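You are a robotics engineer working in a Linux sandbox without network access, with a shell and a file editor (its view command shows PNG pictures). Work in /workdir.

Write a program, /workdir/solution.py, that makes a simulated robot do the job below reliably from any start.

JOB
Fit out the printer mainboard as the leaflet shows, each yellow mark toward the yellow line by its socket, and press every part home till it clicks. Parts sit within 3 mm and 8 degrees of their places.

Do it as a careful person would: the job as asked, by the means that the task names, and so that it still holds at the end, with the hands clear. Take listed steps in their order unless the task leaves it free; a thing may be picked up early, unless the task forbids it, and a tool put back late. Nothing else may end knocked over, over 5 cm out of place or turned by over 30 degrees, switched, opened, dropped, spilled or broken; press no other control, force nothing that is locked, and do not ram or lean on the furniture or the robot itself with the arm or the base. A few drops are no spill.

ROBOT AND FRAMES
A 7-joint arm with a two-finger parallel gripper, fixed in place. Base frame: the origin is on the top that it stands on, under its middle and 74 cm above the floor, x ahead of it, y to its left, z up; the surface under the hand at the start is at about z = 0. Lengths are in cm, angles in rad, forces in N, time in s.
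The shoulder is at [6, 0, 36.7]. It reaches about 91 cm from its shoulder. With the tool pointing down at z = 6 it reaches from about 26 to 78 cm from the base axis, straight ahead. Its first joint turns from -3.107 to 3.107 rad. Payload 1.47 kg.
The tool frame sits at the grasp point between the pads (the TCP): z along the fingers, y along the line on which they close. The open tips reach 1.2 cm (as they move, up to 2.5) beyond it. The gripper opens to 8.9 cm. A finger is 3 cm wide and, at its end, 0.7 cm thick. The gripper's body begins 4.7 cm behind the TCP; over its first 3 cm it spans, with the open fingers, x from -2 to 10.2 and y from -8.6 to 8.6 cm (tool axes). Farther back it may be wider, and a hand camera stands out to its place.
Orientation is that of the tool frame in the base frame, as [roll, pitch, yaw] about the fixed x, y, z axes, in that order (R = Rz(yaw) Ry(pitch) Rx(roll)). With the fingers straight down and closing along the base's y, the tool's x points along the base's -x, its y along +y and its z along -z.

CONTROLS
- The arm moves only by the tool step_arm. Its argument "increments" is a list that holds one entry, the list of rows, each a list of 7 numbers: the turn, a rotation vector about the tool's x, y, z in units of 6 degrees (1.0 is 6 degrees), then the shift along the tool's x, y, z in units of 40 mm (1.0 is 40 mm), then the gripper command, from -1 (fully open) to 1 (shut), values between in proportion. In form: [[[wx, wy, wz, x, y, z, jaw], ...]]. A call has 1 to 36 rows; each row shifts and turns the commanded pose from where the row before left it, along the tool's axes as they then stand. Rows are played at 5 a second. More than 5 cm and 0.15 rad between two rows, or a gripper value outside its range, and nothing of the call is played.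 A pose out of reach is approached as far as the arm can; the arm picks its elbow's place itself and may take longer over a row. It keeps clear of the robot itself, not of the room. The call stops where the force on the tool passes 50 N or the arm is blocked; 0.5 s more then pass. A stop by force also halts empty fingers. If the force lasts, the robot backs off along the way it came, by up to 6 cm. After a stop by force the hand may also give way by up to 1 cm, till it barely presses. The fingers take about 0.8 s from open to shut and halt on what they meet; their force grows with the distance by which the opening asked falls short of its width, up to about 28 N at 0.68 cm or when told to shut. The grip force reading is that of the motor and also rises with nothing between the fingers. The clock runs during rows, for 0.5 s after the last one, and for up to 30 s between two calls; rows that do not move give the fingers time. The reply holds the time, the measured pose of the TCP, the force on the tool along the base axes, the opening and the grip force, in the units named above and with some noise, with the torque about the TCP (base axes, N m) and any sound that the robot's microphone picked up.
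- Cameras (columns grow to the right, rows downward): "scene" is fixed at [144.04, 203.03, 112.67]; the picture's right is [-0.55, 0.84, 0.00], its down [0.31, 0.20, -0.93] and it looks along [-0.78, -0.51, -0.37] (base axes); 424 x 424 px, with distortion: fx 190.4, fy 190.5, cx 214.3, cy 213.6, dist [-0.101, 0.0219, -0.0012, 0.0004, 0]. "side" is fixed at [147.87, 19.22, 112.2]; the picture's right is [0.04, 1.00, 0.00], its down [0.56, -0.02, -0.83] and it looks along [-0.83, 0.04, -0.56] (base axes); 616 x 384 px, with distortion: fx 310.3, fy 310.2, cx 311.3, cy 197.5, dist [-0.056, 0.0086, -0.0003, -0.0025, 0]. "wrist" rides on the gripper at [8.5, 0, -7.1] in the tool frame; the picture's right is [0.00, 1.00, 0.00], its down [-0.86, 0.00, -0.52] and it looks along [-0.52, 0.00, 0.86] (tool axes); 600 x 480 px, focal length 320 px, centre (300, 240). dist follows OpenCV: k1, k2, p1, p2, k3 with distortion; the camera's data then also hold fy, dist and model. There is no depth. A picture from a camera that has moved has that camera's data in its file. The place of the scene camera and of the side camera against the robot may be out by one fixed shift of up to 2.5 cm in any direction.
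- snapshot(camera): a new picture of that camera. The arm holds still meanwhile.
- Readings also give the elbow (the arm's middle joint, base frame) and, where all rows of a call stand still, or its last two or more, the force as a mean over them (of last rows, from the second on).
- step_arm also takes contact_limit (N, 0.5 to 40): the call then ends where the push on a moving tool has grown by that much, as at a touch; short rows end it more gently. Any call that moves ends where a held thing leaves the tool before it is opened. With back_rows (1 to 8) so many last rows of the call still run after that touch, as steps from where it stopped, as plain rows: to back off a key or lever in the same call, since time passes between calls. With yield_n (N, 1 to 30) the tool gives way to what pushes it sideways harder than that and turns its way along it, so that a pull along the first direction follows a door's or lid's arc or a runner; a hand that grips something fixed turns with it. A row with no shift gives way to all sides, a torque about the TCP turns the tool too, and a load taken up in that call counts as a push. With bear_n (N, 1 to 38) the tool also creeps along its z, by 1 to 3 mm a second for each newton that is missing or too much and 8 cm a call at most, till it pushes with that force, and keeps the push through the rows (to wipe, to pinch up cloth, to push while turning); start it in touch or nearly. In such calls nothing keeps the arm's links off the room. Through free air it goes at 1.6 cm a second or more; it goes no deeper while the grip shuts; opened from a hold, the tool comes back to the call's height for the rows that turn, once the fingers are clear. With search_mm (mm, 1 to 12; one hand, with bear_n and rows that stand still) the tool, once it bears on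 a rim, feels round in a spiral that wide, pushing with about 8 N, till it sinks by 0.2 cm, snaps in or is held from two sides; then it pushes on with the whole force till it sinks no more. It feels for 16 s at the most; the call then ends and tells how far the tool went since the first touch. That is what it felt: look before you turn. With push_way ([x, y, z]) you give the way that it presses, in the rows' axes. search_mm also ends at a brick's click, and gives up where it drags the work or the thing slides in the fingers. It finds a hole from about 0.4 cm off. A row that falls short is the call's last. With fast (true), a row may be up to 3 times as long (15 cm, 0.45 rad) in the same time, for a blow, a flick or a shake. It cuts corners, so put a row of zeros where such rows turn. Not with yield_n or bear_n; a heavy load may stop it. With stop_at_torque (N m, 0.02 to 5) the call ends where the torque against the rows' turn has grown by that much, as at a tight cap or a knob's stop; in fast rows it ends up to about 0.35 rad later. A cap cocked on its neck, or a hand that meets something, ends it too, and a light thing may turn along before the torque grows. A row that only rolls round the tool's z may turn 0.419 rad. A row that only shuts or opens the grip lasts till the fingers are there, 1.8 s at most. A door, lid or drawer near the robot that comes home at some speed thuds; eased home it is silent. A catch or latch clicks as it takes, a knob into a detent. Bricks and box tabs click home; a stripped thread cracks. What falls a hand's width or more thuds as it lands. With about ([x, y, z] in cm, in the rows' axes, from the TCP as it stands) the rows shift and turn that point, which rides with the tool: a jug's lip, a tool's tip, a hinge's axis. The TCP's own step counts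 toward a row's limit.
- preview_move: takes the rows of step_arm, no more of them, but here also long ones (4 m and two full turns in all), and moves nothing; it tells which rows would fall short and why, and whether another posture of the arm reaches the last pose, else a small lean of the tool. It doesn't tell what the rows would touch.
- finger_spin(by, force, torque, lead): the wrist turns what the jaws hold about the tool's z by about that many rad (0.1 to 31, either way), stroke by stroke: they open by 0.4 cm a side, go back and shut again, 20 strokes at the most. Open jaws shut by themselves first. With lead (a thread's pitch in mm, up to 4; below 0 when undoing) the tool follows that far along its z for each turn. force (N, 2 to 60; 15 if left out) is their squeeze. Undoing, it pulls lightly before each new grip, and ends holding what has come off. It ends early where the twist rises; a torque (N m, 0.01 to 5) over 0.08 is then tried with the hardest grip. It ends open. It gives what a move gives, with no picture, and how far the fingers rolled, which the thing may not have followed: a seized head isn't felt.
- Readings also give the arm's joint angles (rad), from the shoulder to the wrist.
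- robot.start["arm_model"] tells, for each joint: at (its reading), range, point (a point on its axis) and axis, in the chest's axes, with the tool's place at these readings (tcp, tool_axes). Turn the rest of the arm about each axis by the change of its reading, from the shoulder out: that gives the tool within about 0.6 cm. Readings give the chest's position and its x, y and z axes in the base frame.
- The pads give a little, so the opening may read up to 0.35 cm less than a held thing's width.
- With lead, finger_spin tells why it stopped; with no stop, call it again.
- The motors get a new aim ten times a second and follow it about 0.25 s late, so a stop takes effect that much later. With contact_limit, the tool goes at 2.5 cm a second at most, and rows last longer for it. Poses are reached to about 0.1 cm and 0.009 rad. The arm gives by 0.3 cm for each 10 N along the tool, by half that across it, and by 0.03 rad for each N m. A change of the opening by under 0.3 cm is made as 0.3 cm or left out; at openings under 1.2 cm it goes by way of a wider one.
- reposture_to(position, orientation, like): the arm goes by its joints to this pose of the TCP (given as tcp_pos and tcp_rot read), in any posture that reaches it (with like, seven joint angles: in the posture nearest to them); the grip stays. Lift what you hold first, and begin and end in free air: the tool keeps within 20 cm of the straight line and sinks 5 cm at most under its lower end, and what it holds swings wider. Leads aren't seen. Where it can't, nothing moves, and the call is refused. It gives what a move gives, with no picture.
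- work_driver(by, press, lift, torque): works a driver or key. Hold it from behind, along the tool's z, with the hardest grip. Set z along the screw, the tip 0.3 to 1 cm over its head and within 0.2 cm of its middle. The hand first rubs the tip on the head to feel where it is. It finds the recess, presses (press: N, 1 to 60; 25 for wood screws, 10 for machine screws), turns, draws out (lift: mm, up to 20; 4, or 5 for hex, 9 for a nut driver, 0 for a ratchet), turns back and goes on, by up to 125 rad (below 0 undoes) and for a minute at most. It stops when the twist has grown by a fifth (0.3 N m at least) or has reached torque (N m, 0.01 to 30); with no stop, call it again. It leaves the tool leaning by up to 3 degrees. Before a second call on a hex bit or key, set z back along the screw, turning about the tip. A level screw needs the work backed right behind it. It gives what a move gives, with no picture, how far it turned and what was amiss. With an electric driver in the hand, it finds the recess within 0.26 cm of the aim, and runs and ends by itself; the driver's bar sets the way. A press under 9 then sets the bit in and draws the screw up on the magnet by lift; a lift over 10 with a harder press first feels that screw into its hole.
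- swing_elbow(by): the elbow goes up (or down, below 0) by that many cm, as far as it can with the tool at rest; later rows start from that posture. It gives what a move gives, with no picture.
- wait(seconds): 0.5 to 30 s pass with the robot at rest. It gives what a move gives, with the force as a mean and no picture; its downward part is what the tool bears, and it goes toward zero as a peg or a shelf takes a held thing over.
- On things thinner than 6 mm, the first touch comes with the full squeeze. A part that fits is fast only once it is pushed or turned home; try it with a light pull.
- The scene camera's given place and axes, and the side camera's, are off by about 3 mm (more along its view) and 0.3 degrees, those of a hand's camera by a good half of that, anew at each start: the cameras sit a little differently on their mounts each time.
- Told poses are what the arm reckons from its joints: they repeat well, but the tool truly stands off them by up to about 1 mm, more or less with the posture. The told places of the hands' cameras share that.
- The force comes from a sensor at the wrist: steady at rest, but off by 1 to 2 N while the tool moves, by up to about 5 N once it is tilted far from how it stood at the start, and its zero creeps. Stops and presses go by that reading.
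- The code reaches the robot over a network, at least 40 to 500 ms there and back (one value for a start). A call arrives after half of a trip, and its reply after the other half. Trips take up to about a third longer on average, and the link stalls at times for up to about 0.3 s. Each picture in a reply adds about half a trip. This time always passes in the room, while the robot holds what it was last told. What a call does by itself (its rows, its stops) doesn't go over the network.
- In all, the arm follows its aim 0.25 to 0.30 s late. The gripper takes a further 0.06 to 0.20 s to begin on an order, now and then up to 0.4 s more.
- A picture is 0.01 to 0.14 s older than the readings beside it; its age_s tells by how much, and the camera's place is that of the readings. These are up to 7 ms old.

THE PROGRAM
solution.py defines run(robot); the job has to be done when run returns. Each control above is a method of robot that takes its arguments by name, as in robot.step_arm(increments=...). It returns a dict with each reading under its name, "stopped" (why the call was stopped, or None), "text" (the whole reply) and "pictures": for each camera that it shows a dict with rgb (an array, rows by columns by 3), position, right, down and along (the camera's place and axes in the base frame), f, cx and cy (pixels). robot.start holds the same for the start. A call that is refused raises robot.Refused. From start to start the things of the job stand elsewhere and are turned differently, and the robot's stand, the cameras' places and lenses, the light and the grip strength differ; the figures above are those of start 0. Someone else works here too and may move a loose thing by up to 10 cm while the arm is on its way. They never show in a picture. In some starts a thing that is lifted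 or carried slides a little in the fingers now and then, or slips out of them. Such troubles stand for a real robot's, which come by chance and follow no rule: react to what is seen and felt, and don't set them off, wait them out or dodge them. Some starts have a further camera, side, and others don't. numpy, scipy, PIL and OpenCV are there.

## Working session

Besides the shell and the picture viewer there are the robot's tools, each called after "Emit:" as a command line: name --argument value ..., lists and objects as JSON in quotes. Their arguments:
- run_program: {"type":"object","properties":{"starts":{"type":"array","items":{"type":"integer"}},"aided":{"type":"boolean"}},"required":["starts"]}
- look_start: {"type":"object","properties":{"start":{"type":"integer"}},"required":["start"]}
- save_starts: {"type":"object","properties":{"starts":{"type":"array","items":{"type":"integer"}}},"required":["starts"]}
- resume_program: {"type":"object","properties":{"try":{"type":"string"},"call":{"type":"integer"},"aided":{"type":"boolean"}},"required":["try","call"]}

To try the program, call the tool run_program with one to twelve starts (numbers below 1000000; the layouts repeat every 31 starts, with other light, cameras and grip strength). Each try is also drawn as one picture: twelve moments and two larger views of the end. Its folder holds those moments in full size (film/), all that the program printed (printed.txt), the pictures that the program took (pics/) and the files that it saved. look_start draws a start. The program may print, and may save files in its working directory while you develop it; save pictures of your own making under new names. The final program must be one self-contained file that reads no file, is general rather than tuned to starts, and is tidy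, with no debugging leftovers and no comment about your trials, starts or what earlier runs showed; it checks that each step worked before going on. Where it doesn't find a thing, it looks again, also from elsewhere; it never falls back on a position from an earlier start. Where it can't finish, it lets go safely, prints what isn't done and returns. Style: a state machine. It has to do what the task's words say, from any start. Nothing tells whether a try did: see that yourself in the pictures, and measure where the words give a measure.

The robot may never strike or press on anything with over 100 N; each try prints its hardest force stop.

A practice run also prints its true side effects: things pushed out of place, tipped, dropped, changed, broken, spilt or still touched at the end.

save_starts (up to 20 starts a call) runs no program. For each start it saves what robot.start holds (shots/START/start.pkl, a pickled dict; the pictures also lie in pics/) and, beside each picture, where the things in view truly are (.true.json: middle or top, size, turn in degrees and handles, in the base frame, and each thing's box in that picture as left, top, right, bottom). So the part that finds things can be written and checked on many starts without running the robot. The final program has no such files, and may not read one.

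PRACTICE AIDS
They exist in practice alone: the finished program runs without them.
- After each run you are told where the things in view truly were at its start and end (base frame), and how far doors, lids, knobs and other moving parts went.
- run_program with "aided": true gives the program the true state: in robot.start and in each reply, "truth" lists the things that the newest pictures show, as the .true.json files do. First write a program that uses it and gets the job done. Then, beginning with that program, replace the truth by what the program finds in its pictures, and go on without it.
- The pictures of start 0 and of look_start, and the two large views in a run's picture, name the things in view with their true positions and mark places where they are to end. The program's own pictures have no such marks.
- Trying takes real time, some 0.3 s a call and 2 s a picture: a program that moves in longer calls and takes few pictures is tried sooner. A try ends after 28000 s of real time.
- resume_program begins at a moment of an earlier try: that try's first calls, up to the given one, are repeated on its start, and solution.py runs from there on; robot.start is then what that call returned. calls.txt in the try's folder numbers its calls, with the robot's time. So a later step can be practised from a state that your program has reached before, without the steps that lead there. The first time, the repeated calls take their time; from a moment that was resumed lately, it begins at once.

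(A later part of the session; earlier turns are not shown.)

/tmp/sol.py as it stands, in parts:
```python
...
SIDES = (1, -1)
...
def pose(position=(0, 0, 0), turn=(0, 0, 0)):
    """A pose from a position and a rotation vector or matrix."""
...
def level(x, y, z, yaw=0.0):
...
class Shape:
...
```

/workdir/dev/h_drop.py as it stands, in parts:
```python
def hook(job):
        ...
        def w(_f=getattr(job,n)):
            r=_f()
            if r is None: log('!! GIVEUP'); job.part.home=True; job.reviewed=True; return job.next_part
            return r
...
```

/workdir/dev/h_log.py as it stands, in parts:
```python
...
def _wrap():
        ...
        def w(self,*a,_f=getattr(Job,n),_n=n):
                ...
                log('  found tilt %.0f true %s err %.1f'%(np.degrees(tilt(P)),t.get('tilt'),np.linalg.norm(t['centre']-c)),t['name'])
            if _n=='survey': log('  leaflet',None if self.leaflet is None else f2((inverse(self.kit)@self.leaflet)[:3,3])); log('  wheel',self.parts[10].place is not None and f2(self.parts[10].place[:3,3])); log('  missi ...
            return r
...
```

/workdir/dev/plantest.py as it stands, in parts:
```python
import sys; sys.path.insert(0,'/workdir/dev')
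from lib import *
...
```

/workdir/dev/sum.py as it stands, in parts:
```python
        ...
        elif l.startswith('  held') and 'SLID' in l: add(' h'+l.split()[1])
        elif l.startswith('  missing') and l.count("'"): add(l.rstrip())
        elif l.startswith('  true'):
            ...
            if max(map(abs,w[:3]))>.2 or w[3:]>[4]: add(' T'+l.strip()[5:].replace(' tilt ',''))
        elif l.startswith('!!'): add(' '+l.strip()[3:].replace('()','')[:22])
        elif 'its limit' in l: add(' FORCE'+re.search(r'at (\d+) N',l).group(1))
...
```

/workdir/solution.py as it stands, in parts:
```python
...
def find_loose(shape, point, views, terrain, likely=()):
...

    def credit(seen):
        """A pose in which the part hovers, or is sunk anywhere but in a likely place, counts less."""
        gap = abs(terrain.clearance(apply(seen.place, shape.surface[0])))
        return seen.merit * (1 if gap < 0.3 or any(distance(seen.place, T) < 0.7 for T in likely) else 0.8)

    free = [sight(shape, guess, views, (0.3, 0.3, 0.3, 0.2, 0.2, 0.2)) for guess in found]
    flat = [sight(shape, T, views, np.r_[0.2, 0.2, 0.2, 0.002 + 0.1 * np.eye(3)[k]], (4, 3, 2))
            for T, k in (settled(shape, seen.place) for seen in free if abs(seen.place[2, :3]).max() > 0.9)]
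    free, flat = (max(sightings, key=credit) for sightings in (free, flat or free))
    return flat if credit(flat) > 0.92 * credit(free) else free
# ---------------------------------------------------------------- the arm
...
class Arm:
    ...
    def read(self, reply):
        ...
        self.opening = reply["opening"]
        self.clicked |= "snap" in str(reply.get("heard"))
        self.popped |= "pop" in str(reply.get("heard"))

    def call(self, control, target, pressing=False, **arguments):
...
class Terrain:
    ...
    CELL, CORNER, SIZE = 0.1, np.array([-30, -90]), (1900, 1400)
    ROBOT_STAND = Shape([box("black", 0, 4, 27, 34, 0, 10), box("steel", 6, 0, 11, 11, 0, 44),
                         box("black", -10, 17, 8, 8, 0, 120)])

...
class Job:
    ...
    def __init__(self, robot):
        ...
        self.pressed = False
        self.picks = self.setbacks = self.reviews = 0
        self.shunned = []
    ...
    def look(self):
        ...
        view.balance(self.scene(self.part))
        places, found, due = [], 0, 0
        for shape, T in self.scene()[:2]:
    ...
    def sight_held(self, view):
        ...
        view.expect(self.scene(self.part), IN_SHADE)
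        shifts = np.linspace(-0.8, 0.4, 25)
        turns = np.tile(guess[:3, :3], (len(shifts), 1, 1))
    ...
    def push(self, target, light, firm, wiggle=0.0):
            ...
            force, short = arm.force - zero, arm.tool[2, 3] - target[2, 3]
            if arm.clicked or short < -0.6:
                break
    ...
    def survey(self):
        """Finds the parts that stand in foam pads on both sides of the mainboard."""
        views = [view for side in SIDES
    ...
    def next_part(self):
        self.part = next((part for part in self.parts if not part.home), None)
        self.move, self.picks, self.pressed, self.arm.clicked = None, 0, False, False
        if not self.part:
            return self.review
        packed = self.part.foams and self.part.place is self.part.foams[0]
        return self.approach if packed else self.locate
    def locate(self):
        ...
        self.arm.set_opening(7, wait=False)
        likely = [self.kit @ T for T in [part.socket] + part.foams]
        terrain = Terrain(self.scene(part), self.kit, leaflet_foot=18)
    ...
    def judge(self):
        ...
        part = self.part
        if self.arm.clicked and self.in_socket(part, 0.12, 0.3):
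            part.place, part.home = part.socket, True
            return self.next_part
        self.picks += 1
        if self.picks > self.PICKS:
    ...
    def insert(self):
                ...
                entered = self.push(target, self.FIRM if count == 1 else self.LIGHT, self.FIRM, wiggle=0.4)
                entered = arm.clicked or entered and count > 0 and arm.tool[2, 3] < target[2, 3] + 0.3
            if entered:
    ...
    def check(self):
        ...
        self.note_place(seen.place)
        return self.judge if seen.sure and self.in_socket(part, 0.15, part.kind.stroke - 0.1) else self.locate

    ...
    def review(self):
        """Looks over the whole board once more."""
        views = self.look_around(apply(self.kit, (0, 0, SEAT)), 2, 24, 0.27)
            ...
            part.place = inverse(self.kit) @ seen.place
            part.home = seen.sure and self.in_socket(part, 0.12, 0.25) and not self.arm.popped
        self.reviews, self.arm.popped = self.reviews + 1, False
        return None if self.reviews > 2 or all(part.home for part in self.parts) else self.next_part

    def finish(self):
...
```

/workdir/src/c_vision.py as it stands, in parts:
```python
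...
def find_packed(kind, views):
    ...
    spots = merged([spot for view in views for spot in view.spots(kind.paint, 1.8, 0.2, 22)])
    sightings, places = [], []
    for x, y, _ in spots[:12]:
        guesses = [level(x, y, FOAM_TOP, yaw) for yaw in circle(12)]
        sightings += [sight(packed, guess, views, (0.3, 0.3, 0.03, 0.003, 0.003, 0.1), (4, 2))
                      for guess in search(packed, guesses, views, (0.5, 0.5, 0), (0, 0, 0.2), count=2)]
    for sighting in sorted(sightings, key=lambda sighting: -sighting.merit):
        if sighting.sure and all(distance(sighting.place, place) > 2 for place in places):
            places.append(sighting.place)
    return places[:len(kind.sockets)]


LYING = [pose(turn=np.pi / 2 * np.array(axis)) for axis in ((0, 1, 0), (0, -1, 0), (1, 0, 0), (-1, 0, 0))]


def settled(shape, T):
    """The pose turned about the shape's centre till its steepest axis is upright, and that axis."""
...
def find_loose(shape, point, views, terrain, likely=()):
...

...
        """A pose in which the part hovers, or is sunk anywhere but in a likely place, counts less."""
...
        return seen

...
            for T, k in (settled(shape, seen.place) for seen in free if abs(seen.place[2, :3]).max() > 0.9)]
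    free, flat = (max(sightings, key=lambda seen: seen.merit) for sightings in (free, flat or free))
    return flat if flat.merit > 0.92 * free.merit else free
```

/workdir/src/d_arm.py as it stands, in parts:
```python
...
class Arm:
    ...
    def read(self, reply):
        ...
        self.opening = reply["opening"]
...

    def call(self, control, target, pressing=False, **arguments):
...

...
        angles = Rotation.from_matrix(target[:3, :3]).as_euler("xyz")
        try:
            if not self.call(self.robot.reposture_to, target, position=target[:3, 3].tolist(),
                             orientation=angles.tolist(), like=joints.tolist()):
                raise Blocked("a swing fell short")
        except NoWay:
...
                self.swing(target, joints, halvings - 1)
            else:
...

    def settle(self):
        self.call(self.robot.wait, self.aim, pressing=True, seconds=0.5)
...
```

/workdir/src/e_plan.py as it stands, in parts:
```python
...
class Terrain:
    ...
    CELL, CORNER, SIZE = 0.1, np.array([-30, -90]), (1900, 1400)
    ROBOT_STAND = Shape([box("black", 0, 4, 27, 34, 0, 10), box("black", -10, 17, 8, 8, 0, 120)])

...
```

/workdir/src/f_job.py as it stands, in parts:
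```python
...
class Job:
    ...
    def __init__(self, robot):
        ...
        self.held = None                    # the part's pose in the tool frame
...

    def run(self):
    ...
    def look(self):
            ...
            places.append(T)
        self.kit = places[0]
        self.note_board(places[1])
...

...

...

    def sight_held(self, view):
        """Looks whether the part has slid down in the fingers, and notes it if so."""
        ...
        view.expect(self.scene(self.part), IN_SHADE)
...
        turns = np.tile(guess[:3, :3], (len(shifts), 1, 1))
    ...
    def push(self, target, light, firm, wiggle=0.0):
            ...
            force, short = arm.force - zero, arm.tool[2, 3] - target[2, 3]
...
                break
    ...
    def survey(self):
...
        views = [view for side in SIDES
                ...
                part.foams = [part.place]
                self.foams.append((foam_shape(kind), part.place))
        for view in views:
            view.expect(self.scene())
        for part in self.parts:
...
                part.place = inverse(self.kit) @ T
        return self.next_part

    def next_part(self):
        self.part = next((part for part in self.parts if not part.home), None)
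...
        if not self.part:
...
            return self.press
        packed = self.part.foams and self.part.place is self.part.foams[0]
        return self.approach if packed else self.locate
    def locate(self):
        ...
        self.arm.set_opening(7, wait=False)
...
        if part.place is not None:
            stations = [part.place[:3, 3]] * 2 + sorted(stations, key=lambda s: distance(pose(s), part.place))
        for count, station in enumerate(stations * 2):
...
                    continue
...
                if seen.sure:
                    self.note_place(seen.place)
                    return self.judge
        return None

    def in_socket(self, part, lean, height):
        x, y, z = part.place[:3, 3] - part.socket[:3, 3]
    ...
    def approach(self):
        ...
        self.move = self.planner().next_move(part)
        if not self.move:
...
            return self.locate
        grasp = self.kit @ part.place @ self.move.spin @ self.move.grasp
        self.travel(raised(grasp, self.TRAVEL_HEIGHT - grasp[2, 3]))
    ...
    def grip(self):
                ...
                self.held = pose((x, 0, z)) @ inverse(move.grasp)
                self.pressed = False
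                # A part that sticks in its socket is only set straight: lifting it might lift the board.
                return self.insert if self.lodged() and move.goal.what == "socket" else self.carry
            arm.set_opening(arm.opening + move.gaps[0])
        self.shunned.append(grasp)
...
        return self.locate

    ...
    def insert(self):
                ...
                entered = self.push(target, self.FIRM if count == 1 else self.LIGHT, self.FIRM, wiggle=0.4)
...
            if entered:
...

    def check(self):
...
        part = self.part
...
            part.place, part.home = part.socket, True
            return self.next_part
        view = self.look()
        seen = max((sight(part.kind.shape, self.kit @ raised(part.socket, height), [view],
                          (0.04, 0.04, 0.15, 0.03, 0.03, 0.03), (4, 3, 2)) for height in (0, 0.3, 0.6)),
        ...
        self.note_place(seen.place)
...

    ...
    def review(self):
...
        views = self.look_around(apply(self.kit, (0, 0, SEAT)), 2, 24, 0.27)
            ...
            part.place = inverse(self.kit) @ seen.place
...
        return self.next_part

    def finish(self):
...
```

```bash
cd /workdir && cat > /tmp/e5.py <<'EOF'
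import sys; sys.path.insert(0,'/workdir/dev')
from ed import *
edit('e_plan.py','''box("black", 0, 4, 27, 34, 0, 10), box("steel", 6, 0, 11, 11, 0, 44),
                         box("black", -10, 17, 8, 8, 0, 120)])''','''box("black", 0, 4, 27, 34, 0, 10), box("black", -10, 17, 8, 8, 0, 120)])''')
edit('d_arm.py','''        self.clicked |= "snap" in str(reply.get("heard"))
        self.popped |= "pop" in str(reply.get("heard"))
''','''        heard = str(reply.get("heard"))
        self.clicked = (self.clicked or "snap" in heard) and "pop" not in heard
        self.popped |= "pop" in heard
''')
between('d_arm.py','    def swing','    def settle','''    def swing(self, target, joints, halvings=2):
        """Goes to a pose by the joints. Where the robot finds no way, it goes in stages, or row by row."""
        angles = Rotation.from_matrix(target[:3, :3]).as_euler("xyz")
        try:
            if not self.call(self.robot.reposture_to, target, position=target[:3, 3].tolist(),
                             orientation=angles.tolist(), like=joints.tolist()):
                raise Blocked("a swing fell short")
        except NoWay:
            stages = np.linspace(self.joints, joints, 5)
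            poses = [self.kinematics.forward(stage)[0] for stage in stages]
            if halvings:
                self.swing(poses[2], stages[2], halvings - 1)
                self.swing(target, joints, halvings - 1)
            else:
                self.go(*poses[1:-1], target)

''')
edit('c_vision.py','''    def credit(seen):
        """A pose in which the part hovers, or is sunk anywhere but in a likely place, counts less."""
        gap = abs(terrain.clearance(apply(seen.place, shape.surface[0])))
        return seen.merit * (1 if gap < 0.3 or any(distance(seen.place, T) < 0.7 for T in likely) else 0.8)

    free = [sight(shape, guess, views, (0.3, 0.3, 0.3, 0.2, 0.2, 0.2)) for guess in found]
    flat = [sight(shape, T, views, np.r_[0.2, 0.2, 0.2, 0.002 + 0.1 * np.eye(3)[k]], (4, 3, 2))
''','''    def weighed(seen):
        """A pose in which the part hovers, or is sunk anywhere but in a likely place, counts less."""
        gap = terrain.clearance(apply(seen.place, shape.surface[0][::2] * 0.85 + shape.centre * 0.15))
        if len(views) > 1 and not -0.15 < gap < 0.45 and all(distance(seen.place, T) > 0.7 for T in likely):
            seen.gain *= 0.8 if gap > -0.8 else 0
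        return seen

    free = [weighed(sight(shape, guess, views, (0.3, 0.3, 0.3, 0.2, 0.2, 0.2))) for guess in found]
    flat = [weighed(sight(shape, T, views, np.r_[0.2, 0.2, 0.2, 0.002 + 0.1 * np.eye(3)[k]], (4, 3, 2)))
''','key=credit)','key=lambda seen: seen.merit)','credit(flat) > 0.92 * credit(free)','flat.merit > 0.92 * free.merit')
between('f_job.py','        places, found, due = [], 0, 0','        self.kit = places[0]','''        places = []
        for shape, T in self.scene()[:2]:
            view.expect(self.around(shape))
            guess = level(*T[:2, 3], 0, heading(T))
            count = len(view.outline(shape, guess)[0])
            if count > 25:
                fitted, edges = fit(shape, guess, [view], (0.2, 0.2, 0.04, 0.001, 0.001, 0.01), (14, 8, 4, 2))
                if shape is MAINBOARD and count > 150 and edges < 0.4:
                    raise KitMoved
                T = fitted if edges > 0.5 else T
            places.append(T)
''')
edit('f_job.py','''    def sight_held(self, view):''','''    def glimpses(self, part, views):
        """The poses that a loose part may have by these views, the likeliest first."""
        kind, terrain = part.kind, Terrain(self.scene(part))
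        others = set(kind.shape.paint) - {PAINT["mixed"], PAINT["hole"]}
        spots = [spot for view in views for spot in view.spots(kind.paint, 0.7, 0.3, 4 * kind.shape.radius ** 2, others)]
        points = [point for point in merged(spots) if (np.abs(apply(inverse(self.kit), point)) < (55, 36, 7)).all()]
        near = self.kit @ (part.socket if part.place is None else part.place)
        points.sort(key=lambda point: distance(pose(point), near))
        sightings = [find_loose(kind.shape, point, views, terrain, self.likely(part)) for point in points[:8]]
        return [seen.place for seen in sorted(sightings, key=lambda seen: -seen.merit) if seen.sure]

    def likely(self, part):
        return [self.kit @ place for place in [part.socket] + part.foams]

    def sight_held(self, view):''','np.linspace(-0.8, 0.4, 25)','np.linspace(-1.1, 0.5, 33)',
'if arm.clicked or short < -0.6:','if arm.clicked or short < -0.4:','entered and count > 0 and arm','entered and arm',
'''                self.foams.append((foam_shape(kind), part.place))
''','''                self.foams.append((foam_shape(kind), part.place))
        for view in views:
            view.expect(self.scene())
        for part in self.parts:
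            for T in self.glimpses(part, views)[:1] if not part.kind.foam else ():
                part.place = inverse(self.kit) @ T
''','"""Finds the parts that stand in foam pads on both sides of the mainboard."""','"""Finds the leaflet, and the parts on both sides of the mainboard, most of them in foam pads."""',
'''        packed = self.part.foams and''','''        if self.part.place is self.part.socket:
            return self.press
        packed = self.part.foams and''',
'self.move, self.picks, self.pressed, self.arm.clicked = None, 0, False, False','self.move, self.picks, self.pressed, self.misses = None, 0, False, []',
'''        self.shunned = []
''','''        self.shunned = []                   # tool poses that did not serve
        self.misses = []                    # where the present part seemed to be, but could not be taken
''',
'''        if self.arm.clicked and self.in_socket(part, 0.12, 0.3):
            part.place, part.home = part.socket, True
            return self.next_part
''','',
'''        if not self.move:
            return self.locate
''','''        if not self.move:
            self.misses.append(self.kit @ part.place)
            return self.locate
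''','''        self.shunned.append(grasp)
''','''        self.shunned.append(grasp)
        self.misses.append(place)
''')
between('f_job.py','        likely = [self.kit @ T for T in [part.socket] + part.foams]','    def in_socket','''        stations = [(x, y, 1) for y in (-10, 4, -22) for x in (22, 0, -22)]
        stations += [(side * x, y, 0) for x, y in ((40, -4), (34, 16)) for side in SIDES]
        if part.place is not None:
            stations = [part.place[:3, 3]] * 2 + sorted(stations, key=lambda s: distance(pose(s), part.place))
        for count, station in enumerate(stations * 2):
            views = self.look_around(apply(self.kit, station), 1, 32, 0.27, first=(0, 1.6, -1.6, 2.6)[count % 4])
            for T in self.glimpses(part, views)[:3]:
                # What has deceived thrice gets its turn only after all other places.
                if count < len(stations) and sum(distance(T, miss) < 2 for miss in self.misses) == 3:
                    continue
                point = apply(T, shape.centre)
                close = self.look_around(point, 3, 19, 0.45)
                close += views * (len(close) < 3)
                seen = find_loose(shape, point, close, Terrain(self.scene(part)), self.likely(part))
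                if seen.sure:
                    self.note_place(seen.place)
                    return self.judge
        return None

''')
between('f_job.py','    def check','        seen = max((sight','''    def check(self):
        """A part that was heard going home is done; else it looks how the part sits."""
        part = self.part
        if self.arm.clicked:
            part.place, part.home = part.socket, True
            return self.next_part
        view = self.look()
''')
edit('f_job.py','return self.judge if seen.sure and self.in_socket(part, 0.15, part.kind.stroke - 0.1) else self.locate','return self.judge if seen.edges > 0.6 and self.in_socket(part, 0.15, part.kind.stroke - 0.1) else self.locate',
'''            part.home = seen.sure and self.in_socket(part, 0.12, 0.25) and not self.arm.popped
''','''            part.home = seen.edges > 0.45 and self.in_socket(part, 0.12, 0.25) and not self.arm.popped
            part.place = part.socket
''','''        self.reviews, self.arm.popped = self.reviews + 1, False
        return None if self.reviews > 2 or all(part.home for part in self.parts) else self.next_part
''','''        self.reviewed = True
        return self.next_part
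''','''            return self.review
''','''            return None if self.reviewed else self.review
''','self.picks = self.setbacks = self.reviews = 0','self.picks = self.setbacks = 0','''        self.pressed = False
        self.picks''','''        self.pressed = self.reviewed = False
        self.picks''','"""Looks over the whole board once more."""','"""Looks over the whole board once more; a part that is in doubt will be pressed again."""')
edit('dev/h_drop.py','job.reviews=9','job.reviewed=True')
edit('dev/h_log.py',"log('  missing',","log('  wheel',self.parts[10].place is not None and f2(self.parts[10].place[:3,3])); log('  missing',")
edit('dev/sum.py',"l.strip()[3:].replace('()','')","l.strip()[3:].replace('()','')[:22]","no plan L\\d+)","no plan L\\d+| NoWay.{0,25} after_block L)","""l.count("'")>2""","""l.count("'")""")
EOF
python3 /tmp/e5.py; cat > dev/survtest.py <<'EOF'
import sys; sys.path.insert(0,'/workdir/dev')
from lib import *
import multiprocessing as mp
class R: pass
def one(r):
    fs=sorted(glob.glob(r+'/s*survey.pkl')); vs=[reload(f,False) for f in fs]; d=vs[-1].d
    rb=R(); rb.start=pickle.load(open('/workdir/shots/0/start.pkl','rb')); J=Job(rb); J.kit=d['kit']; J.note_board(d['kit']@d['board']); it=iter([vs,[]]); J.look_around=lambda *a:next(it)
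    t0=time.process_time(); J.survey(); p=J.parts[10]
    t=[t for v in vs for t in v.d['truth'] or [] if 'wheel' in t['name']]
    return f"{r[5:]} {time.process_time()-t0:.0f}s miss {[i for i,q in enumerate(J.parts) if q.place is None]} {p.place is not None and apply(p.place,p.kind.shape.centre).round(1)} {t and apply(inverse(J.kit),t[0]['centre']).round(1)}"
with mp.Pool(2) as P: print(*P.map(one,sys.argv[1:],1),sep='\n')
EOF
OMP_NUM_THREADS=1 python3 dev/survtest.py runs/016_*
```

```text
016_start10 31s miss [] [ 16.8 -10.9   0.9] [ 16.6 -10.9   0.8]
016_start12 26s miss [] [ 21.7 -10.5   0.9] [ 21.8 -10.5   0.8]
016_start13 25s miss [10] False [28.5 -1.8  2.2]
016_start15 30s miss [] [ 18.1 -12.7   0.8] [ 18.1 -12.8   0.8]
016_start19 29s miss [] [24.1 -9.4  2.3] [24.1 -9.4  2.2]
016_start24 32s miss [] [ 17.2 -14.    0.9] [ 17.1 -14.2   0.8]
016_start5 27s miss [] [ 14.6 -13.9   0.8] [ 14.8 -13.8   0.8]
016_start6 30s miss [] [ 19.8 -15.9   1. ] [ 19.9 -15.9   0.9]
016_start8 33s miss [] [36.1 -1.9  0.9] [36.2 -1.9  0.8]
016_start9 28s miss [] [ 19.9 -11.7   0.9] [ 19.8 -11.7   0.8]
```

```bash
cd /workdir && python3 dev/build.py log && wc -l solution.py src/*.py && cat src/f_job.py
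```

```text
1674 lines
  1674 solution.py
    84 src/a_head.py
   270 src/b_model.py
   343 src/c_vision.py
   162 src/d_arm.py
   241 src/e_plan.py
   501 src/f_job.py
  3275 total
# ---------------------------------------------------------------- the job

@dataclass(eq=False)
class Part:
    """One part to be fitted. Its poses are in the kit's frame."""
    kind: Kind
    seat: np.ndarray                                # its socket in the mainboard's frame
    socket: np.ndarray = field(default_factory=pose)
    place: np.ndarray = None                        # where it was last seen, or left
    foams: list = field(default_factory=list)       # pads that it can be stood in
    home: bool = False


class Job:
    """The state machine. Each state is a method that returns the next state, or None at the end."""

    TRAVEL_HEIGHT = 13.0    # of the TCP
    PICKS = 14              # per part
    SOFT, LIGHT, FIRM = 2.5, 17.0, 36.0     # pushes
    # Where a part is tried, one after another, across and along the line on which the fingers close.
    FEELS = [(0, 0), (0, 0), (0.25, 0), (-0.25, 0), (0, 0.2), (0, -0.2), (0.45, 0), (-0.45, 0)]

    def __init__(self, robot):
        self.robot, self.arm = robot, Arm(robot)
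        self.kinematics = self.arm.kinematics
        self.parts = [Part(kind, level(x, y, kind.seat)) for kind in KINDS for x, y in kind.sockets]
        self.kit, self.leaflet, self.board, self.foams = None, None, np.eye(4), []
        self.mount = inverse(self.arm.tool) @ camera_pose(robot.start["pictures"]["wrist"])
        self.gains = np.ones(3)
        self.part = self.move = None
        self.held = None                    # the part's pose in the tool frame
        self.pressed = self.reviewed = False
        self.picks = self.setbacks = 0
        self.shunned = []                   # tool poses that did not serve
        self.misses = []                    # where the present part seemed to be, but could not be taken

    def run(self):
        state = self.seek_kit
        while state:
            try:
                state = state()
            except Slipped:
                state = self.after_slip
            except (Blocked, KitMoved) as setback:
                self.setbacks += 1
                if self.setbacks > 25:
                    break
                state = self.seek_kit if isinstance(setback, KitMoved) else self.after_block
        self.finish()

    # ------------------------------------------------------------ what is known

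    def scene(self, without=None):
        things = [(TRAY, np.eye(4)), (MAINBOARD, self.board)] + self.foams + [
            (part.kind.shape, part.place) for part in self.parts if part is not without and part.place is not None]
        # Till the leaflet has been seen, all the space behind the tray counts as taken by it.
        leaflets = [self.kit @ pose((x, 13.5, 0)) @ LEANING for x in (-12, 12)]
        return [(shape, self.kit @ place) for shape, place in things] + [
            (LEAFLET, T) for T in (leaflets if self.leaflet is None else [self.leaflet])]

    def around(self, shape):
        return [thing for thing in self.scene(self.part) if thing[0] is not shape]

    def note_board(self, T):
        """Notes where the mainboard is. Goals and fitted parts share the sockets' poses, and follow."""
        self.board = inverse(self.kit) @ T
        for part in self.parts:
            part.socket[:] = self.board @ part.seat

    def planner(self):
        return Planner(self.kinematics, Terrain(self.scene(self.part)), self.kit, self.shunned)

    def note_place(self, T):
        """Notes where the present part is; a round one is given its handiest turn."""
        place = inverse(self.kit) @ T
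        if self.part.kind.turns > 2:
            centre, z = apply(place, self.part.kind.shape.centre), place[:3, 2]
            z = UP * np.sign(z[2]) if abs(z[2]) > 0.985 else unit(z * (1, 1, abs(z[2]) > 0.15))
            x = np.array([1.0, 0, 0]) if abs(z[2]) == 1 else unit(np.cross(UP, z))
            place = pose(centre, np.column_stack([x, np.cross(z, x), z])) @ pose(-self.part.kind.shape.centre)
        self.part.place = place

    # ------------------------------------------------------------ moving and looking

    def clear(self, terrain, joints):
        tool = self.kinematics.forward(joints)[0]
        points = apply(tool, np.vstack([HAND, grid((-2, 2), (-2, 2), [4.5])]))
        return terrain.clearance(np.vstack([points, self.kinematics.underside(joints)]), berth=2) > 0.5

    def rise(self, height):
        if self.arm.tool[2, 3] < height - 0.5:
            self.arm.glide(raised(self.arm.aim, height - self.arm.aim[2, 3]))

    def travel(self, target):
        """Goes up, swings over to above the target, high enough to clear everything, and comes down."""
        terrain = Terrain(self.scene())
        for height in self.TRAVEL_HEIGHT + np.array([0, 4, 9, 16, 24]):
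            ends = [raised(T, max(0, height - T[2, 3])) for T in (self.arm.tool, target)]
            start, end = (self.kinematics.posture(T, seed) for T, seed in zip(ends, (self.arm.joints, None)))
            start = self.arm.joints if start is None else start
            if end is not None and all(self.clear(terrain, joints) for joints in np.linspace(start, end, 14)[2:-1]):
                self.rise(height)
                self.arm.swing(ends[1], end)
                if distance(ends[1], target) > 0.1:
                    self.arm.go(target)
                return
        raise Blocked("no clear way")

    def viewpoint(self, point, yaw, span, slant):
        """A tool pose from which the camera sees a point from span away, leaning if it has to."""
        terrain = Terrain(self.scene())
        upright = pointing_down((0, 0, 0), yaw) @ pose((span * np.sin(slant) - 8.5, 0, 7.1 - span * np.cos(slant)))
        for lean in (0, 0.15, -0.15, 0.3, -0.3, 0.5, -0.5, 0.7):
            target = pose(point, lean * np.cross(UP, self.kinematics.inward(point))) @ upright
            joints = self.kinematics.posture(target)
            if joints is not None and self.clear(terrain, joints):
                return target
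        return None

    def snapshot(self):
        self.arm.settle()
        picture = self.robot.snapshot(camera="wrist")["pictures"]["wrist"]
        view = View(picture, self.arm.tool, self.mount, self.arm.opening)
        view.rgb *= self.gains
        return view

    def look(self):
        """Takes a picture, and brings the poses of the tray and the mainboard up to date with it."""
        view = self.snapshot()
        view.balance(self.scene(self.part))
        places = []
        for shape, T in self.scene()[:2]:
            view.expect(self.around(shape))
            guess = level(*T[:2, 3], 0, heading(T))
            count = len(view.outline(shape, guess)[0])
            if count > 25:
                fitted, edges = fit(shape, guess, [view], (0.2, 0.2, 0.04, 0.001, 0.001, 0.01), (14, 8, 4, 2))
                if shape is MAINBOARD and count > 150 and edges < 0.4:
                    raise KitMoved
                T = fitted if edges > 0.5 else T
            places.append(T)
        self.kit = places[0]
        self.note_board(places[1])
        view.expect(self.scene(self.part))
        return view

    def look_around(self, point, count, span, slant, first=0.0):
        """Views of a point from that many sides."""
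        yaws = self.kinematics.azimuth(point) + first + circle(count) - circle(count).mean()
        views = []
        for yaw in yaws[::1 if self.arm.joints[6] > 0 else -1]:
            target = self.viewpoint(point, yaw, span, slant)
            if target is not None:
                self.travel(target)
                views.append(self.look())
        return views

    def glimpses(self, part, views):
        """The poses that a loose part may have by these views, the likeliest first."""
        kind, terrain = part.kind, Terrain(self.scene(part))
        others = set(kind.shape.paint) - {PAINT["mixed"], PAINT["hole"]}
        spots = [spot for view in views for spot in view.spots(kind.paint, 0.7, 0.3, 4 * kind.shape.radius ** 2, others)]
        points = [point for point in merged(spots) if (np.abs(apply(inverse(self.kit), point)) < (55, 36, 7)).all()]
        near = self.kit @ (part.socket if part.place is None else part.place)
        points.sort(key=lambda point: distance(pose(point), near))
        sightings = [find_loose(kind.shape, point, views, terrain, self.likely(part)) for point in points[:8]]
        return [seen.place for seen in sorted(sightings, key=lambda seen: -seen.merit) if seen.sure]

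    def likely(self, part):
        return [self.kit @ place for place in [part.socket] + part.foams]

    def sight_held(self, view):
        """Looks whether the part has slid down in the fingers, and notes it if so."""
        shape, guess = self.part.kind.shape, view.tool @ self.held
        view.expect(self.scene(self.part), IN_SHADE)
        shifts = np.linspace(-1.1, 0.5, 33)
        turns = np.tile(guess[:3, :3], (len(shifts), 1, 1))
        gains = view.evidence(shape, turns, guess[:3, 3] + np.outer(shifts, UP))[0]
        shifted = raised(guess, shifts[(gains - 0.3 * np.abs(shifts)).argmax()])
        seen = sight(shape, shifted, [view], 0.003 + 0.2 * np.r_[np.abs(guess[2, :3]), 0, 0, 0], (4, 3, 2))
        if seen.edges > 0.5 and distance(seen.place, guess) > 0.12:
            self.held = inverse(view.tool) @ seen.place

    def push(self, target, light, firm, wiggle=0.0):
        """Pushes the part down, step by step, toward a tool pose; tells whether it went in.

        The force stays light as long as the part stands high and has not begun to sink. Where it
        stands high or binds, the hand circles by the wiggle, so that the pins find their way.
        """
        arm, stroke = self.arm, self.part.kind.stroke
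        arm.go(raised(target, stroke + 0.7))
        zero, inward = arm.force, self.kinematics.inward(target[:3, 3])
        arm.glide(raised(target, stroke + 0.2), stride=0.2, contact_limit=4)
        aside, force, met, sway = np.zeros(3), np.zeros(3), None, 0.0
        for depth in np.arange(arm.aim[2, 3] - target[2, 3] - 0.3, -2.8, -0.2):
            # The arm flexes outward under load, so its aim has to move inward.
            aside += 0.008 * force * (1, 1, 0)
            aim, before = pose(aside + 0.026 * max(force[2], 0) * inward + depth * UP) @ target, arm.tool
            loop = [pose((sway * np.cos(a), sway * np.sin(a), 0)) @ aim for a in circle(8) if sway]
            if not arm.glide(*loop, aim, pressing=True):
                break
            force, short = arm.force - zero, arm.tool[2, 3] - target[2, 3]
            if arm.clicked or short < -0.4:
                break
            if force[2] > self.SOFT:
                met = min(short, stroke) if met is None else met
                high = short > stroke - 0.25
                stuck = high and met - short < 0.1
                skid = max(np.hypot(*(arm.tool - before)[:2, 3]) / (0.2 + wiggle / 2),
                           np.hypot(*(arm.tool - target)[:2, 3]) / (0.4 + wiggle / 2))
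                if skid > 1 or force[2] > (light if stuck else firm):
                    return not stuck
                sway = wiggle if high else wiggle / 2 * (force[2] > 24)
        return arm.clicked or met is not None

    # ------------------------------------------------------------ states

    def seek_kit(self):
        """Looks down from high up, in one direction after another, till the kit is seen."""
        self.rise(42)
        for yaw, reach in ((-0.5, 52), (0.4, 52), (1.0, 52), (-1.1, 52), (-0.4, 40), (0.6, 40), (0.0, 60)):
            target = pose(self.kinematics.shoulder * (1, 1, 0)) @ level(0, 0, 0, yaw) @ pointing_down((reach, 0, 42), 0)
            self.arm.swing(target, self.kinematics.posture(target))
            view = self.snapshot()
            gains = view.greying()
            view.rgb *= gains
            seen = find_kit(view)
            if seen and seen.edges > 0.65:
                self.kit, self.gains = level(*seen.place[:2, 3], 0, heading(seen.place)), self.gains * gains
                if self.arm.held_width:
                    return self.carry
                return self.locate if self.part else self.calibrate
        return None

    def calibrate(self):
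        """Finds how the camera sits on the hand, from views of the mainboard all round."""
        middle, views = apply(self.kit, (0, 0, BOARD_TOP)), []
        for turn in (-2.3, -0.8, 0.8, 2.3):
            target = self.viewpoint(middle, self.kinematics.azimuth(middle) + turn, 19, 0.33)
            if target is not None:
                self.travel(target)
                views.append(self.snapshot())
                views[-1].balance(self.scene())
                views[-1].expect(self.around(MAINBOARD))
        board, edges = fit(MAINBOARD, self.kit, views, (1, 1, 0.03, 0.001, 0.001, 0.05),
                           (20, 14, 9, 6, 4, 3, 2), mount_play=(0.2, 0.2, 0.3, 0.005, 0.005, 0.005))
        if edges < 0.65:
            raise KitMoved
        self.mount = inverse(views[0].tool) @ views[0].camera
        self.kit = board
        self.note_board(board)
        return self.next_part if self.foams else self.survey

    def survey(self):
        """Finds the leaflet, and the parts on both sides of the mainboard, most of them in foam pads."""
        views = [view for side in SIDES
                 for view in self.look_around(apply(self.kit, (side * 21.5, 1.5, FOAM_TOP)), 3, 27, 0.27)]
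        for view in views:
            view.expect(self.around(LEAFLET))
        self.leaflet = find_leaflet(self.kit, views)
        for kind in sorted((kind for kind in KINDS if kind.foam), key=lambda kind: -kind.shape.radius):
            for view in views:
                view.expect(self.scene())
            for part, T in zip([part for part in self.parts if part.kind is kind], find_packed(kind, views)):
                part.place = inverse(self.kit) @ T
                part.foams = [part.place]
                self.foams.append((foam_shape(kind), part.place))
        for view in views:
            view.expect(self.scene())
        for part in self.parts:
            for T in self.glimpses(part, views)[:1] if not part.kind.foam else ():
                part.place = inverse(self.kit) @ T
        return self.next_part

    def next_part(self):
        self.part = next((part for part in self.parts if not part.home), None)
        self.move, self.picks, self.pressed, self.misses = None, 0, False, []
        if not self.part:
            return None if self.reviewed else self.review
        if self.part.place is self.part.socket:
            return self.press
        packed = self.part.foams and self.part.place is self.part.foams[0]
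        return self.approach if packed else self.locate

    def locate(self):
        """Searches for the part, first where it was last, and measures its pose from three sides."""
        part, shape = self.part, self.part.kind.shape
        self.arm.set_opening(7, wait=False)
        stations = [(x, y, 1) for y in (-10, 4, -22) for x in (22, 0, -22)]
        stations += [(side * x, y, 0) for x, y in ((40, -4), (34, 16)) for side in SIDES]
        if part.place is not None:
            stations = [part.place[:3, 3]] * 2 + sorted(stations, key=lambda s: distance(pose(s), part.place))
        for count, station in enumerate(stations * 2):
            views = self.look_around(apply(self.kit, station), 1, 32, 0.27, first=(0, 1.6, -1.6, 2.6)[count % 4])
            for T in self.glimpses(part, views)[:3]:
                # What has deceived thrice gets its turn only after all other places.
                if count < len(stations) and sum(distance(T, miss) < 2 for miss in self.misses) == 3:
                    continue
                point = apply(T, shape.centre)
                close = self.look_around(point, 3, 19, 0.45)
                close += views * (len(close) < 3)
                seen = find_loose(shape, point, close, Terrain(self.scene(part)), self.likely(part))
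                if seen.sure:
                    self.note_place(seen.place)
                    return self.judge
        return None

    def in_socket(self, part, lean, height):
        x, y, z = part.place[:3, 3] - part.socket[:3, 3]
        turned = abs(wrap(heading(part.place) * part.kind.turns)) / part.kind.turns
        return np.hypot(x, y) < 0.2 and z < height and tilt(part.place) < lean and turned < 0.14

    def lodged(self):
        return self.in_socket(self.part, 0.25, self.part.kind.stroke + 0.1)

    def judge(self):
        """Decides what the part, as it has just been seen, still needs."""
        part = self.part
        self.picks += 1
        if self.picks > self.PICKS:
            return None
        low = 0.25 if self.pressed else part.kind.stroke - 0.1
        return self.press if self.in_socket(part, 0.15, low) else self.approach

    def approach(self):
        """Plans a grasp, goes above it and, where the camera sees the part from there, checks it."""
        part = self.part
        self.move = self.planner().next_move(part)
        if not self.move:
            self.misses.append(self.kit @ part.place)
            return self.locate
        grasp = self.kit @ part.place @ self.move.spin @ self.move.grasp
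        self.travel(raised(grasp, self.TRAVEL_HEIGHT - grasp[2, 3]))
        self.arm.set_opening(self.move.width + self.move.gaps[0])
        if tilt(grasp) > 2.85 and tilt(part.place) < 0.1:
            view = self.look()
            seen = sight(part.kind.shape, self.kit @ part.place, [view], (0.2, 0.2, 0.01, 0.004, 0.004, 0.03))
            if seen.edges < 0.5:
                return self.locate
            self.note_place(seen.place)
        return self.grip

    def grip(self):
        arm, move = self.arm, self.move
        place = self.kit @ self.part.place @ move.spin
        grasp = place @ move.grasp
        way = unit(UP - grasp[2, 1] * grasp[:3, 1])
        arm.go(pose(2.5 * way) @ grasp)
        if arm.glide(pose(0.4 * way) @ grasp, stride=0.5, contact_limit=6):
            arm.glide(grasp)
            arm.set_opening(0)
            if abs(arm.opening - move.width) < 0.25 or move.rough and arm.opening > 0.3:
                arm.held_width = arm.opening
                x, _, z = (inverse(arm.tool) @ grasp)[:3, 3]
                self.held = pose((x, 0, z)) @ inverse(move.grasp)
                self.pressed = False
                # A part that sticks in its socket is only set straight: lifting it might lift the board.
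                return self.insert if self.lodged() and move.goal.what == "socket" else self.carry
            arm.set_opening(arm.opening + move.gaps[0])
        self.shunned.append(grasp)
        self.misses.append(place)
        return self.locate

    def carry(self):
        """Lifts the part and brings it over its goal."""
        arm = self.arm
        target = self.kit @ self.move.goal.place @ inverse(self.held)
        corners = self.part.kind.shape.corners
        start, end = (raised(T, max(0, 6 - apply(T @ self.held, corners)[..., 2].min())) for T in (arm.aim, target))
        arm.go(raised(arm.aim, 0.4), raised(arm.aim, 1), start, stride=2)
        joints = self.kinematics.posture(end)
        if joints is None or min(tilt(start), tilt(end)) < 2.7 or start[2, 3] > 20:
            self.travel(end)
            return self.align
        # Turn the way round that keeps the last joint within its range.
        turn = joints[0] - joints[6] - self.kinematics.azimuth(start[:3, 3]) + arm.joints[6]
        turn += wrap(heading(end) - heading(start) - turn)
        rest = twist(inverse(level(0, 0, 0, turn) @ start) @ end)[3:]
        count = int(max(distance(start, end) / 2.8, (abs(turn) + np.linalg.norm(rest)) / 0.13)) + 1
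        arm.go(*[pose(start[:3, 3] + share * (end - start)[:3, 3], share * turn * UP)
                 @ pose(turn=start[:3, :3]) @ pose(turn=share * rest) for share in np.arange(1, count + 1) / count])
        return self.align

    def align(self):
        """Looks at the goal, and at the part in the fingers, just before it is set in."""
        if self.move.goal.what == "flat":
            return self.set_down
        self.sight_held(self.look())
        return self.insert

    def set_down(self):
        target = raised(self.kit @ self.move.goal.place @ inverse(self.held), self.move.fall)
        self.shunned.append(target)
        self.arm.go(raised(target, 1.2))
        self.arm.glide(raised(target, -0.1), stride=0.12, contact_limit=3)
        return self.let_go

    def insert(self):
        """Pushes the part in; where its pins stay on the rim, it looks again and feels around."""
        arm, move = self.arm, self.move
        arm.clicked = False
        for count, (x, y) in enumerate(self.FEELS):
            target = self.kit @ move.goal.place @ inverse(self.held)
            target[:3, 3] += x * np.cross(UP, target[:3, 1]) + y * target[:3, 1]
            if move.goal.what == "foam":
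                entered = self.push(target, self.LIGHT / 2, self.SOFT, wiggle=0.4)
            else:
                entered = self.push(target, self.FIRM if count == 1 else self.LIGHT, self.FIRM, wiggle=0.4)
                entered = arm.clicked or entered and arm.tool[2, 3] < target[2, 3] + 0.3
            if entered:
                return self.let_go
            arm.glide(arm.tool, pressing=True)
            arm.go(raised(arm.tool, 0.5), raised(arm.tool, 2 if count == 0 else 0.7))
            if count == 0:
                self.sight_held(self.look())
        raise Blocked("the part does not go in")

    def let_go(self):
        """Takes the load off the part, so that it can't spring away, and opens the fingers."""
        arm = self.arm
        self.part.place = inverse(self.kit) @ arm.tool @ self.held
        arm.glide(raised(arm.tool, 0.1 * (self.move.goal.what == "socket" and not arm.clicked)), pressing=True)
        arm.set_opening(arm.opening + self.move.gaps[1])
        arm.glide(raised(arm.aim, 1), raised(arm.aim, 2), raised(arm.aim, max(3, self.TRAVEL_HEIGHT - arm.aim[2, 3])))
        return self.check if self.move.goal.what == "socket" else self.locate

    def check(self):
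        """A part that was heard going home is done; else it looks how the part sits."""
        part = self.part
        if self.arm.clicked:
            part.place, part.home = part.socket, True
            return self.next_part
        view = self.look()
        seen = max((sight(part.kind.shape, self.kit @ raised(part.socket, height), [view],
                          (0.04, 0.04, 0.15, 0.03, 0.03, 0.03), (4, 3, 2)) for height in (0, 0.3, 0.6)),
                   key=lambda sighting: sighting.merit)
        self.note_place(seen.place)
        return self.judge if seen.edges > 0.6 and self.in_socket(part, 0.15, part.kind.stroke - 0.1) else self.locate

    def press(self):
        """Presses on the part with the shut fingertips."""
        arm, part, planner = self.arm, self.part, self.planner()
        crown = apply(self.kit @ part.socket, part.kind.crown) + fingertip(0) * UP
        targets = [pointing_down(crown, heading(self.kit) + yaw) for yaw in circle(4)]
        target = min(targets, key=lambda T: planner.strain(T) - 5 * min(planner.room(T, np.zeros((1, 3)), [0])[0], 0.3))
        self.travel(raised(target, 3))
        arm.set_opening(0)
        arm.clicked, self.pressed = False, True
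        self.push(target, self.LIGHT, self.FIRM + 4)
        # A part that bears the full force all the way down has clicked before.
        arm.clicked |= arm.force[2] > 30 and abs(arm.tool[2, 3] - target[2, 3]) < 0.25
        arm.go(raised(arm.tool, 0.5), raised(arm.tool, self.TRAVEL_HEIGHT - arm.tool[2, 3]))
        return self.check

    def after_slip(self):
        self.part.place = inverse(self.kit) @ level(*self.arm.tool[:2, 3], BOARD_TOP)
        self.arm.set_opening(self.move.width + self.move.gaps[1])
        return self.locate

    def after_block(self):
        """Shuns the pose that was not reached. A held part is tried once more, then taken back."""
        part, move = self.part, self.move
        if self.arm.held_width:
            self.shunned.append(self.kit @ move.goal.place @ move.grasp)
            if move.retried:
                what = "foam" if move.goal.what == "socket" else "flat"
                move.goal, move.fall = Goal(part.place @ move.spin, what), 0
            move.retried = True
            return self.carry
        if move:
            self.shunned.append(self.kit @ part.place @ move.spin @ move.grasp)
        return self.locate if part else self.seek_kit

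    def review(self):
        """Looks over the whole board once more; a part that is in doubt will be pressed again."""
        views = self.look_around(apply(self.kit, (0, 0, SEAT)), 2, 24, 0.27)
        for part in self.parts:
            for view in views:
                view.expect(self.scene(part))
            seen = sight(part.kind.shape, self.kit @ part.socket, views, (0.1, 0.1, 0.2, 0.05, 0.05, 0.05), (4, 3, 2))
            part.place = inverse(self.kit) @ seen.place
            part.home = seen.edges > 0.45 and self.in_socket(part, 0.12, 0.25) and not self.arm.popped
            part.place = part.socket
        self.reviewed = True
        return self.next_part

    def finish(self):
        """Sets down what is still held, takes the hand clear and reports."""
        try:
            if self.arm.held_width:
                self.arm.glide(raised(self.arm.aim, -self.arm.aim[2, 3]), stride=0.4, contact_limit=3)
                self.arm.set_opening(self.arm.opening + 1)
            self.rise(22)
        except (Blocked, Slipped):
            print("The hand could not be taken clear.")
        missing = [part.kind.name for part in self.parts if not part.home]
        print("Not done: " + ", ".join(missing) if missing else "All parts are pressed home.")


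def run(robot):
    Job(robot).run()
```

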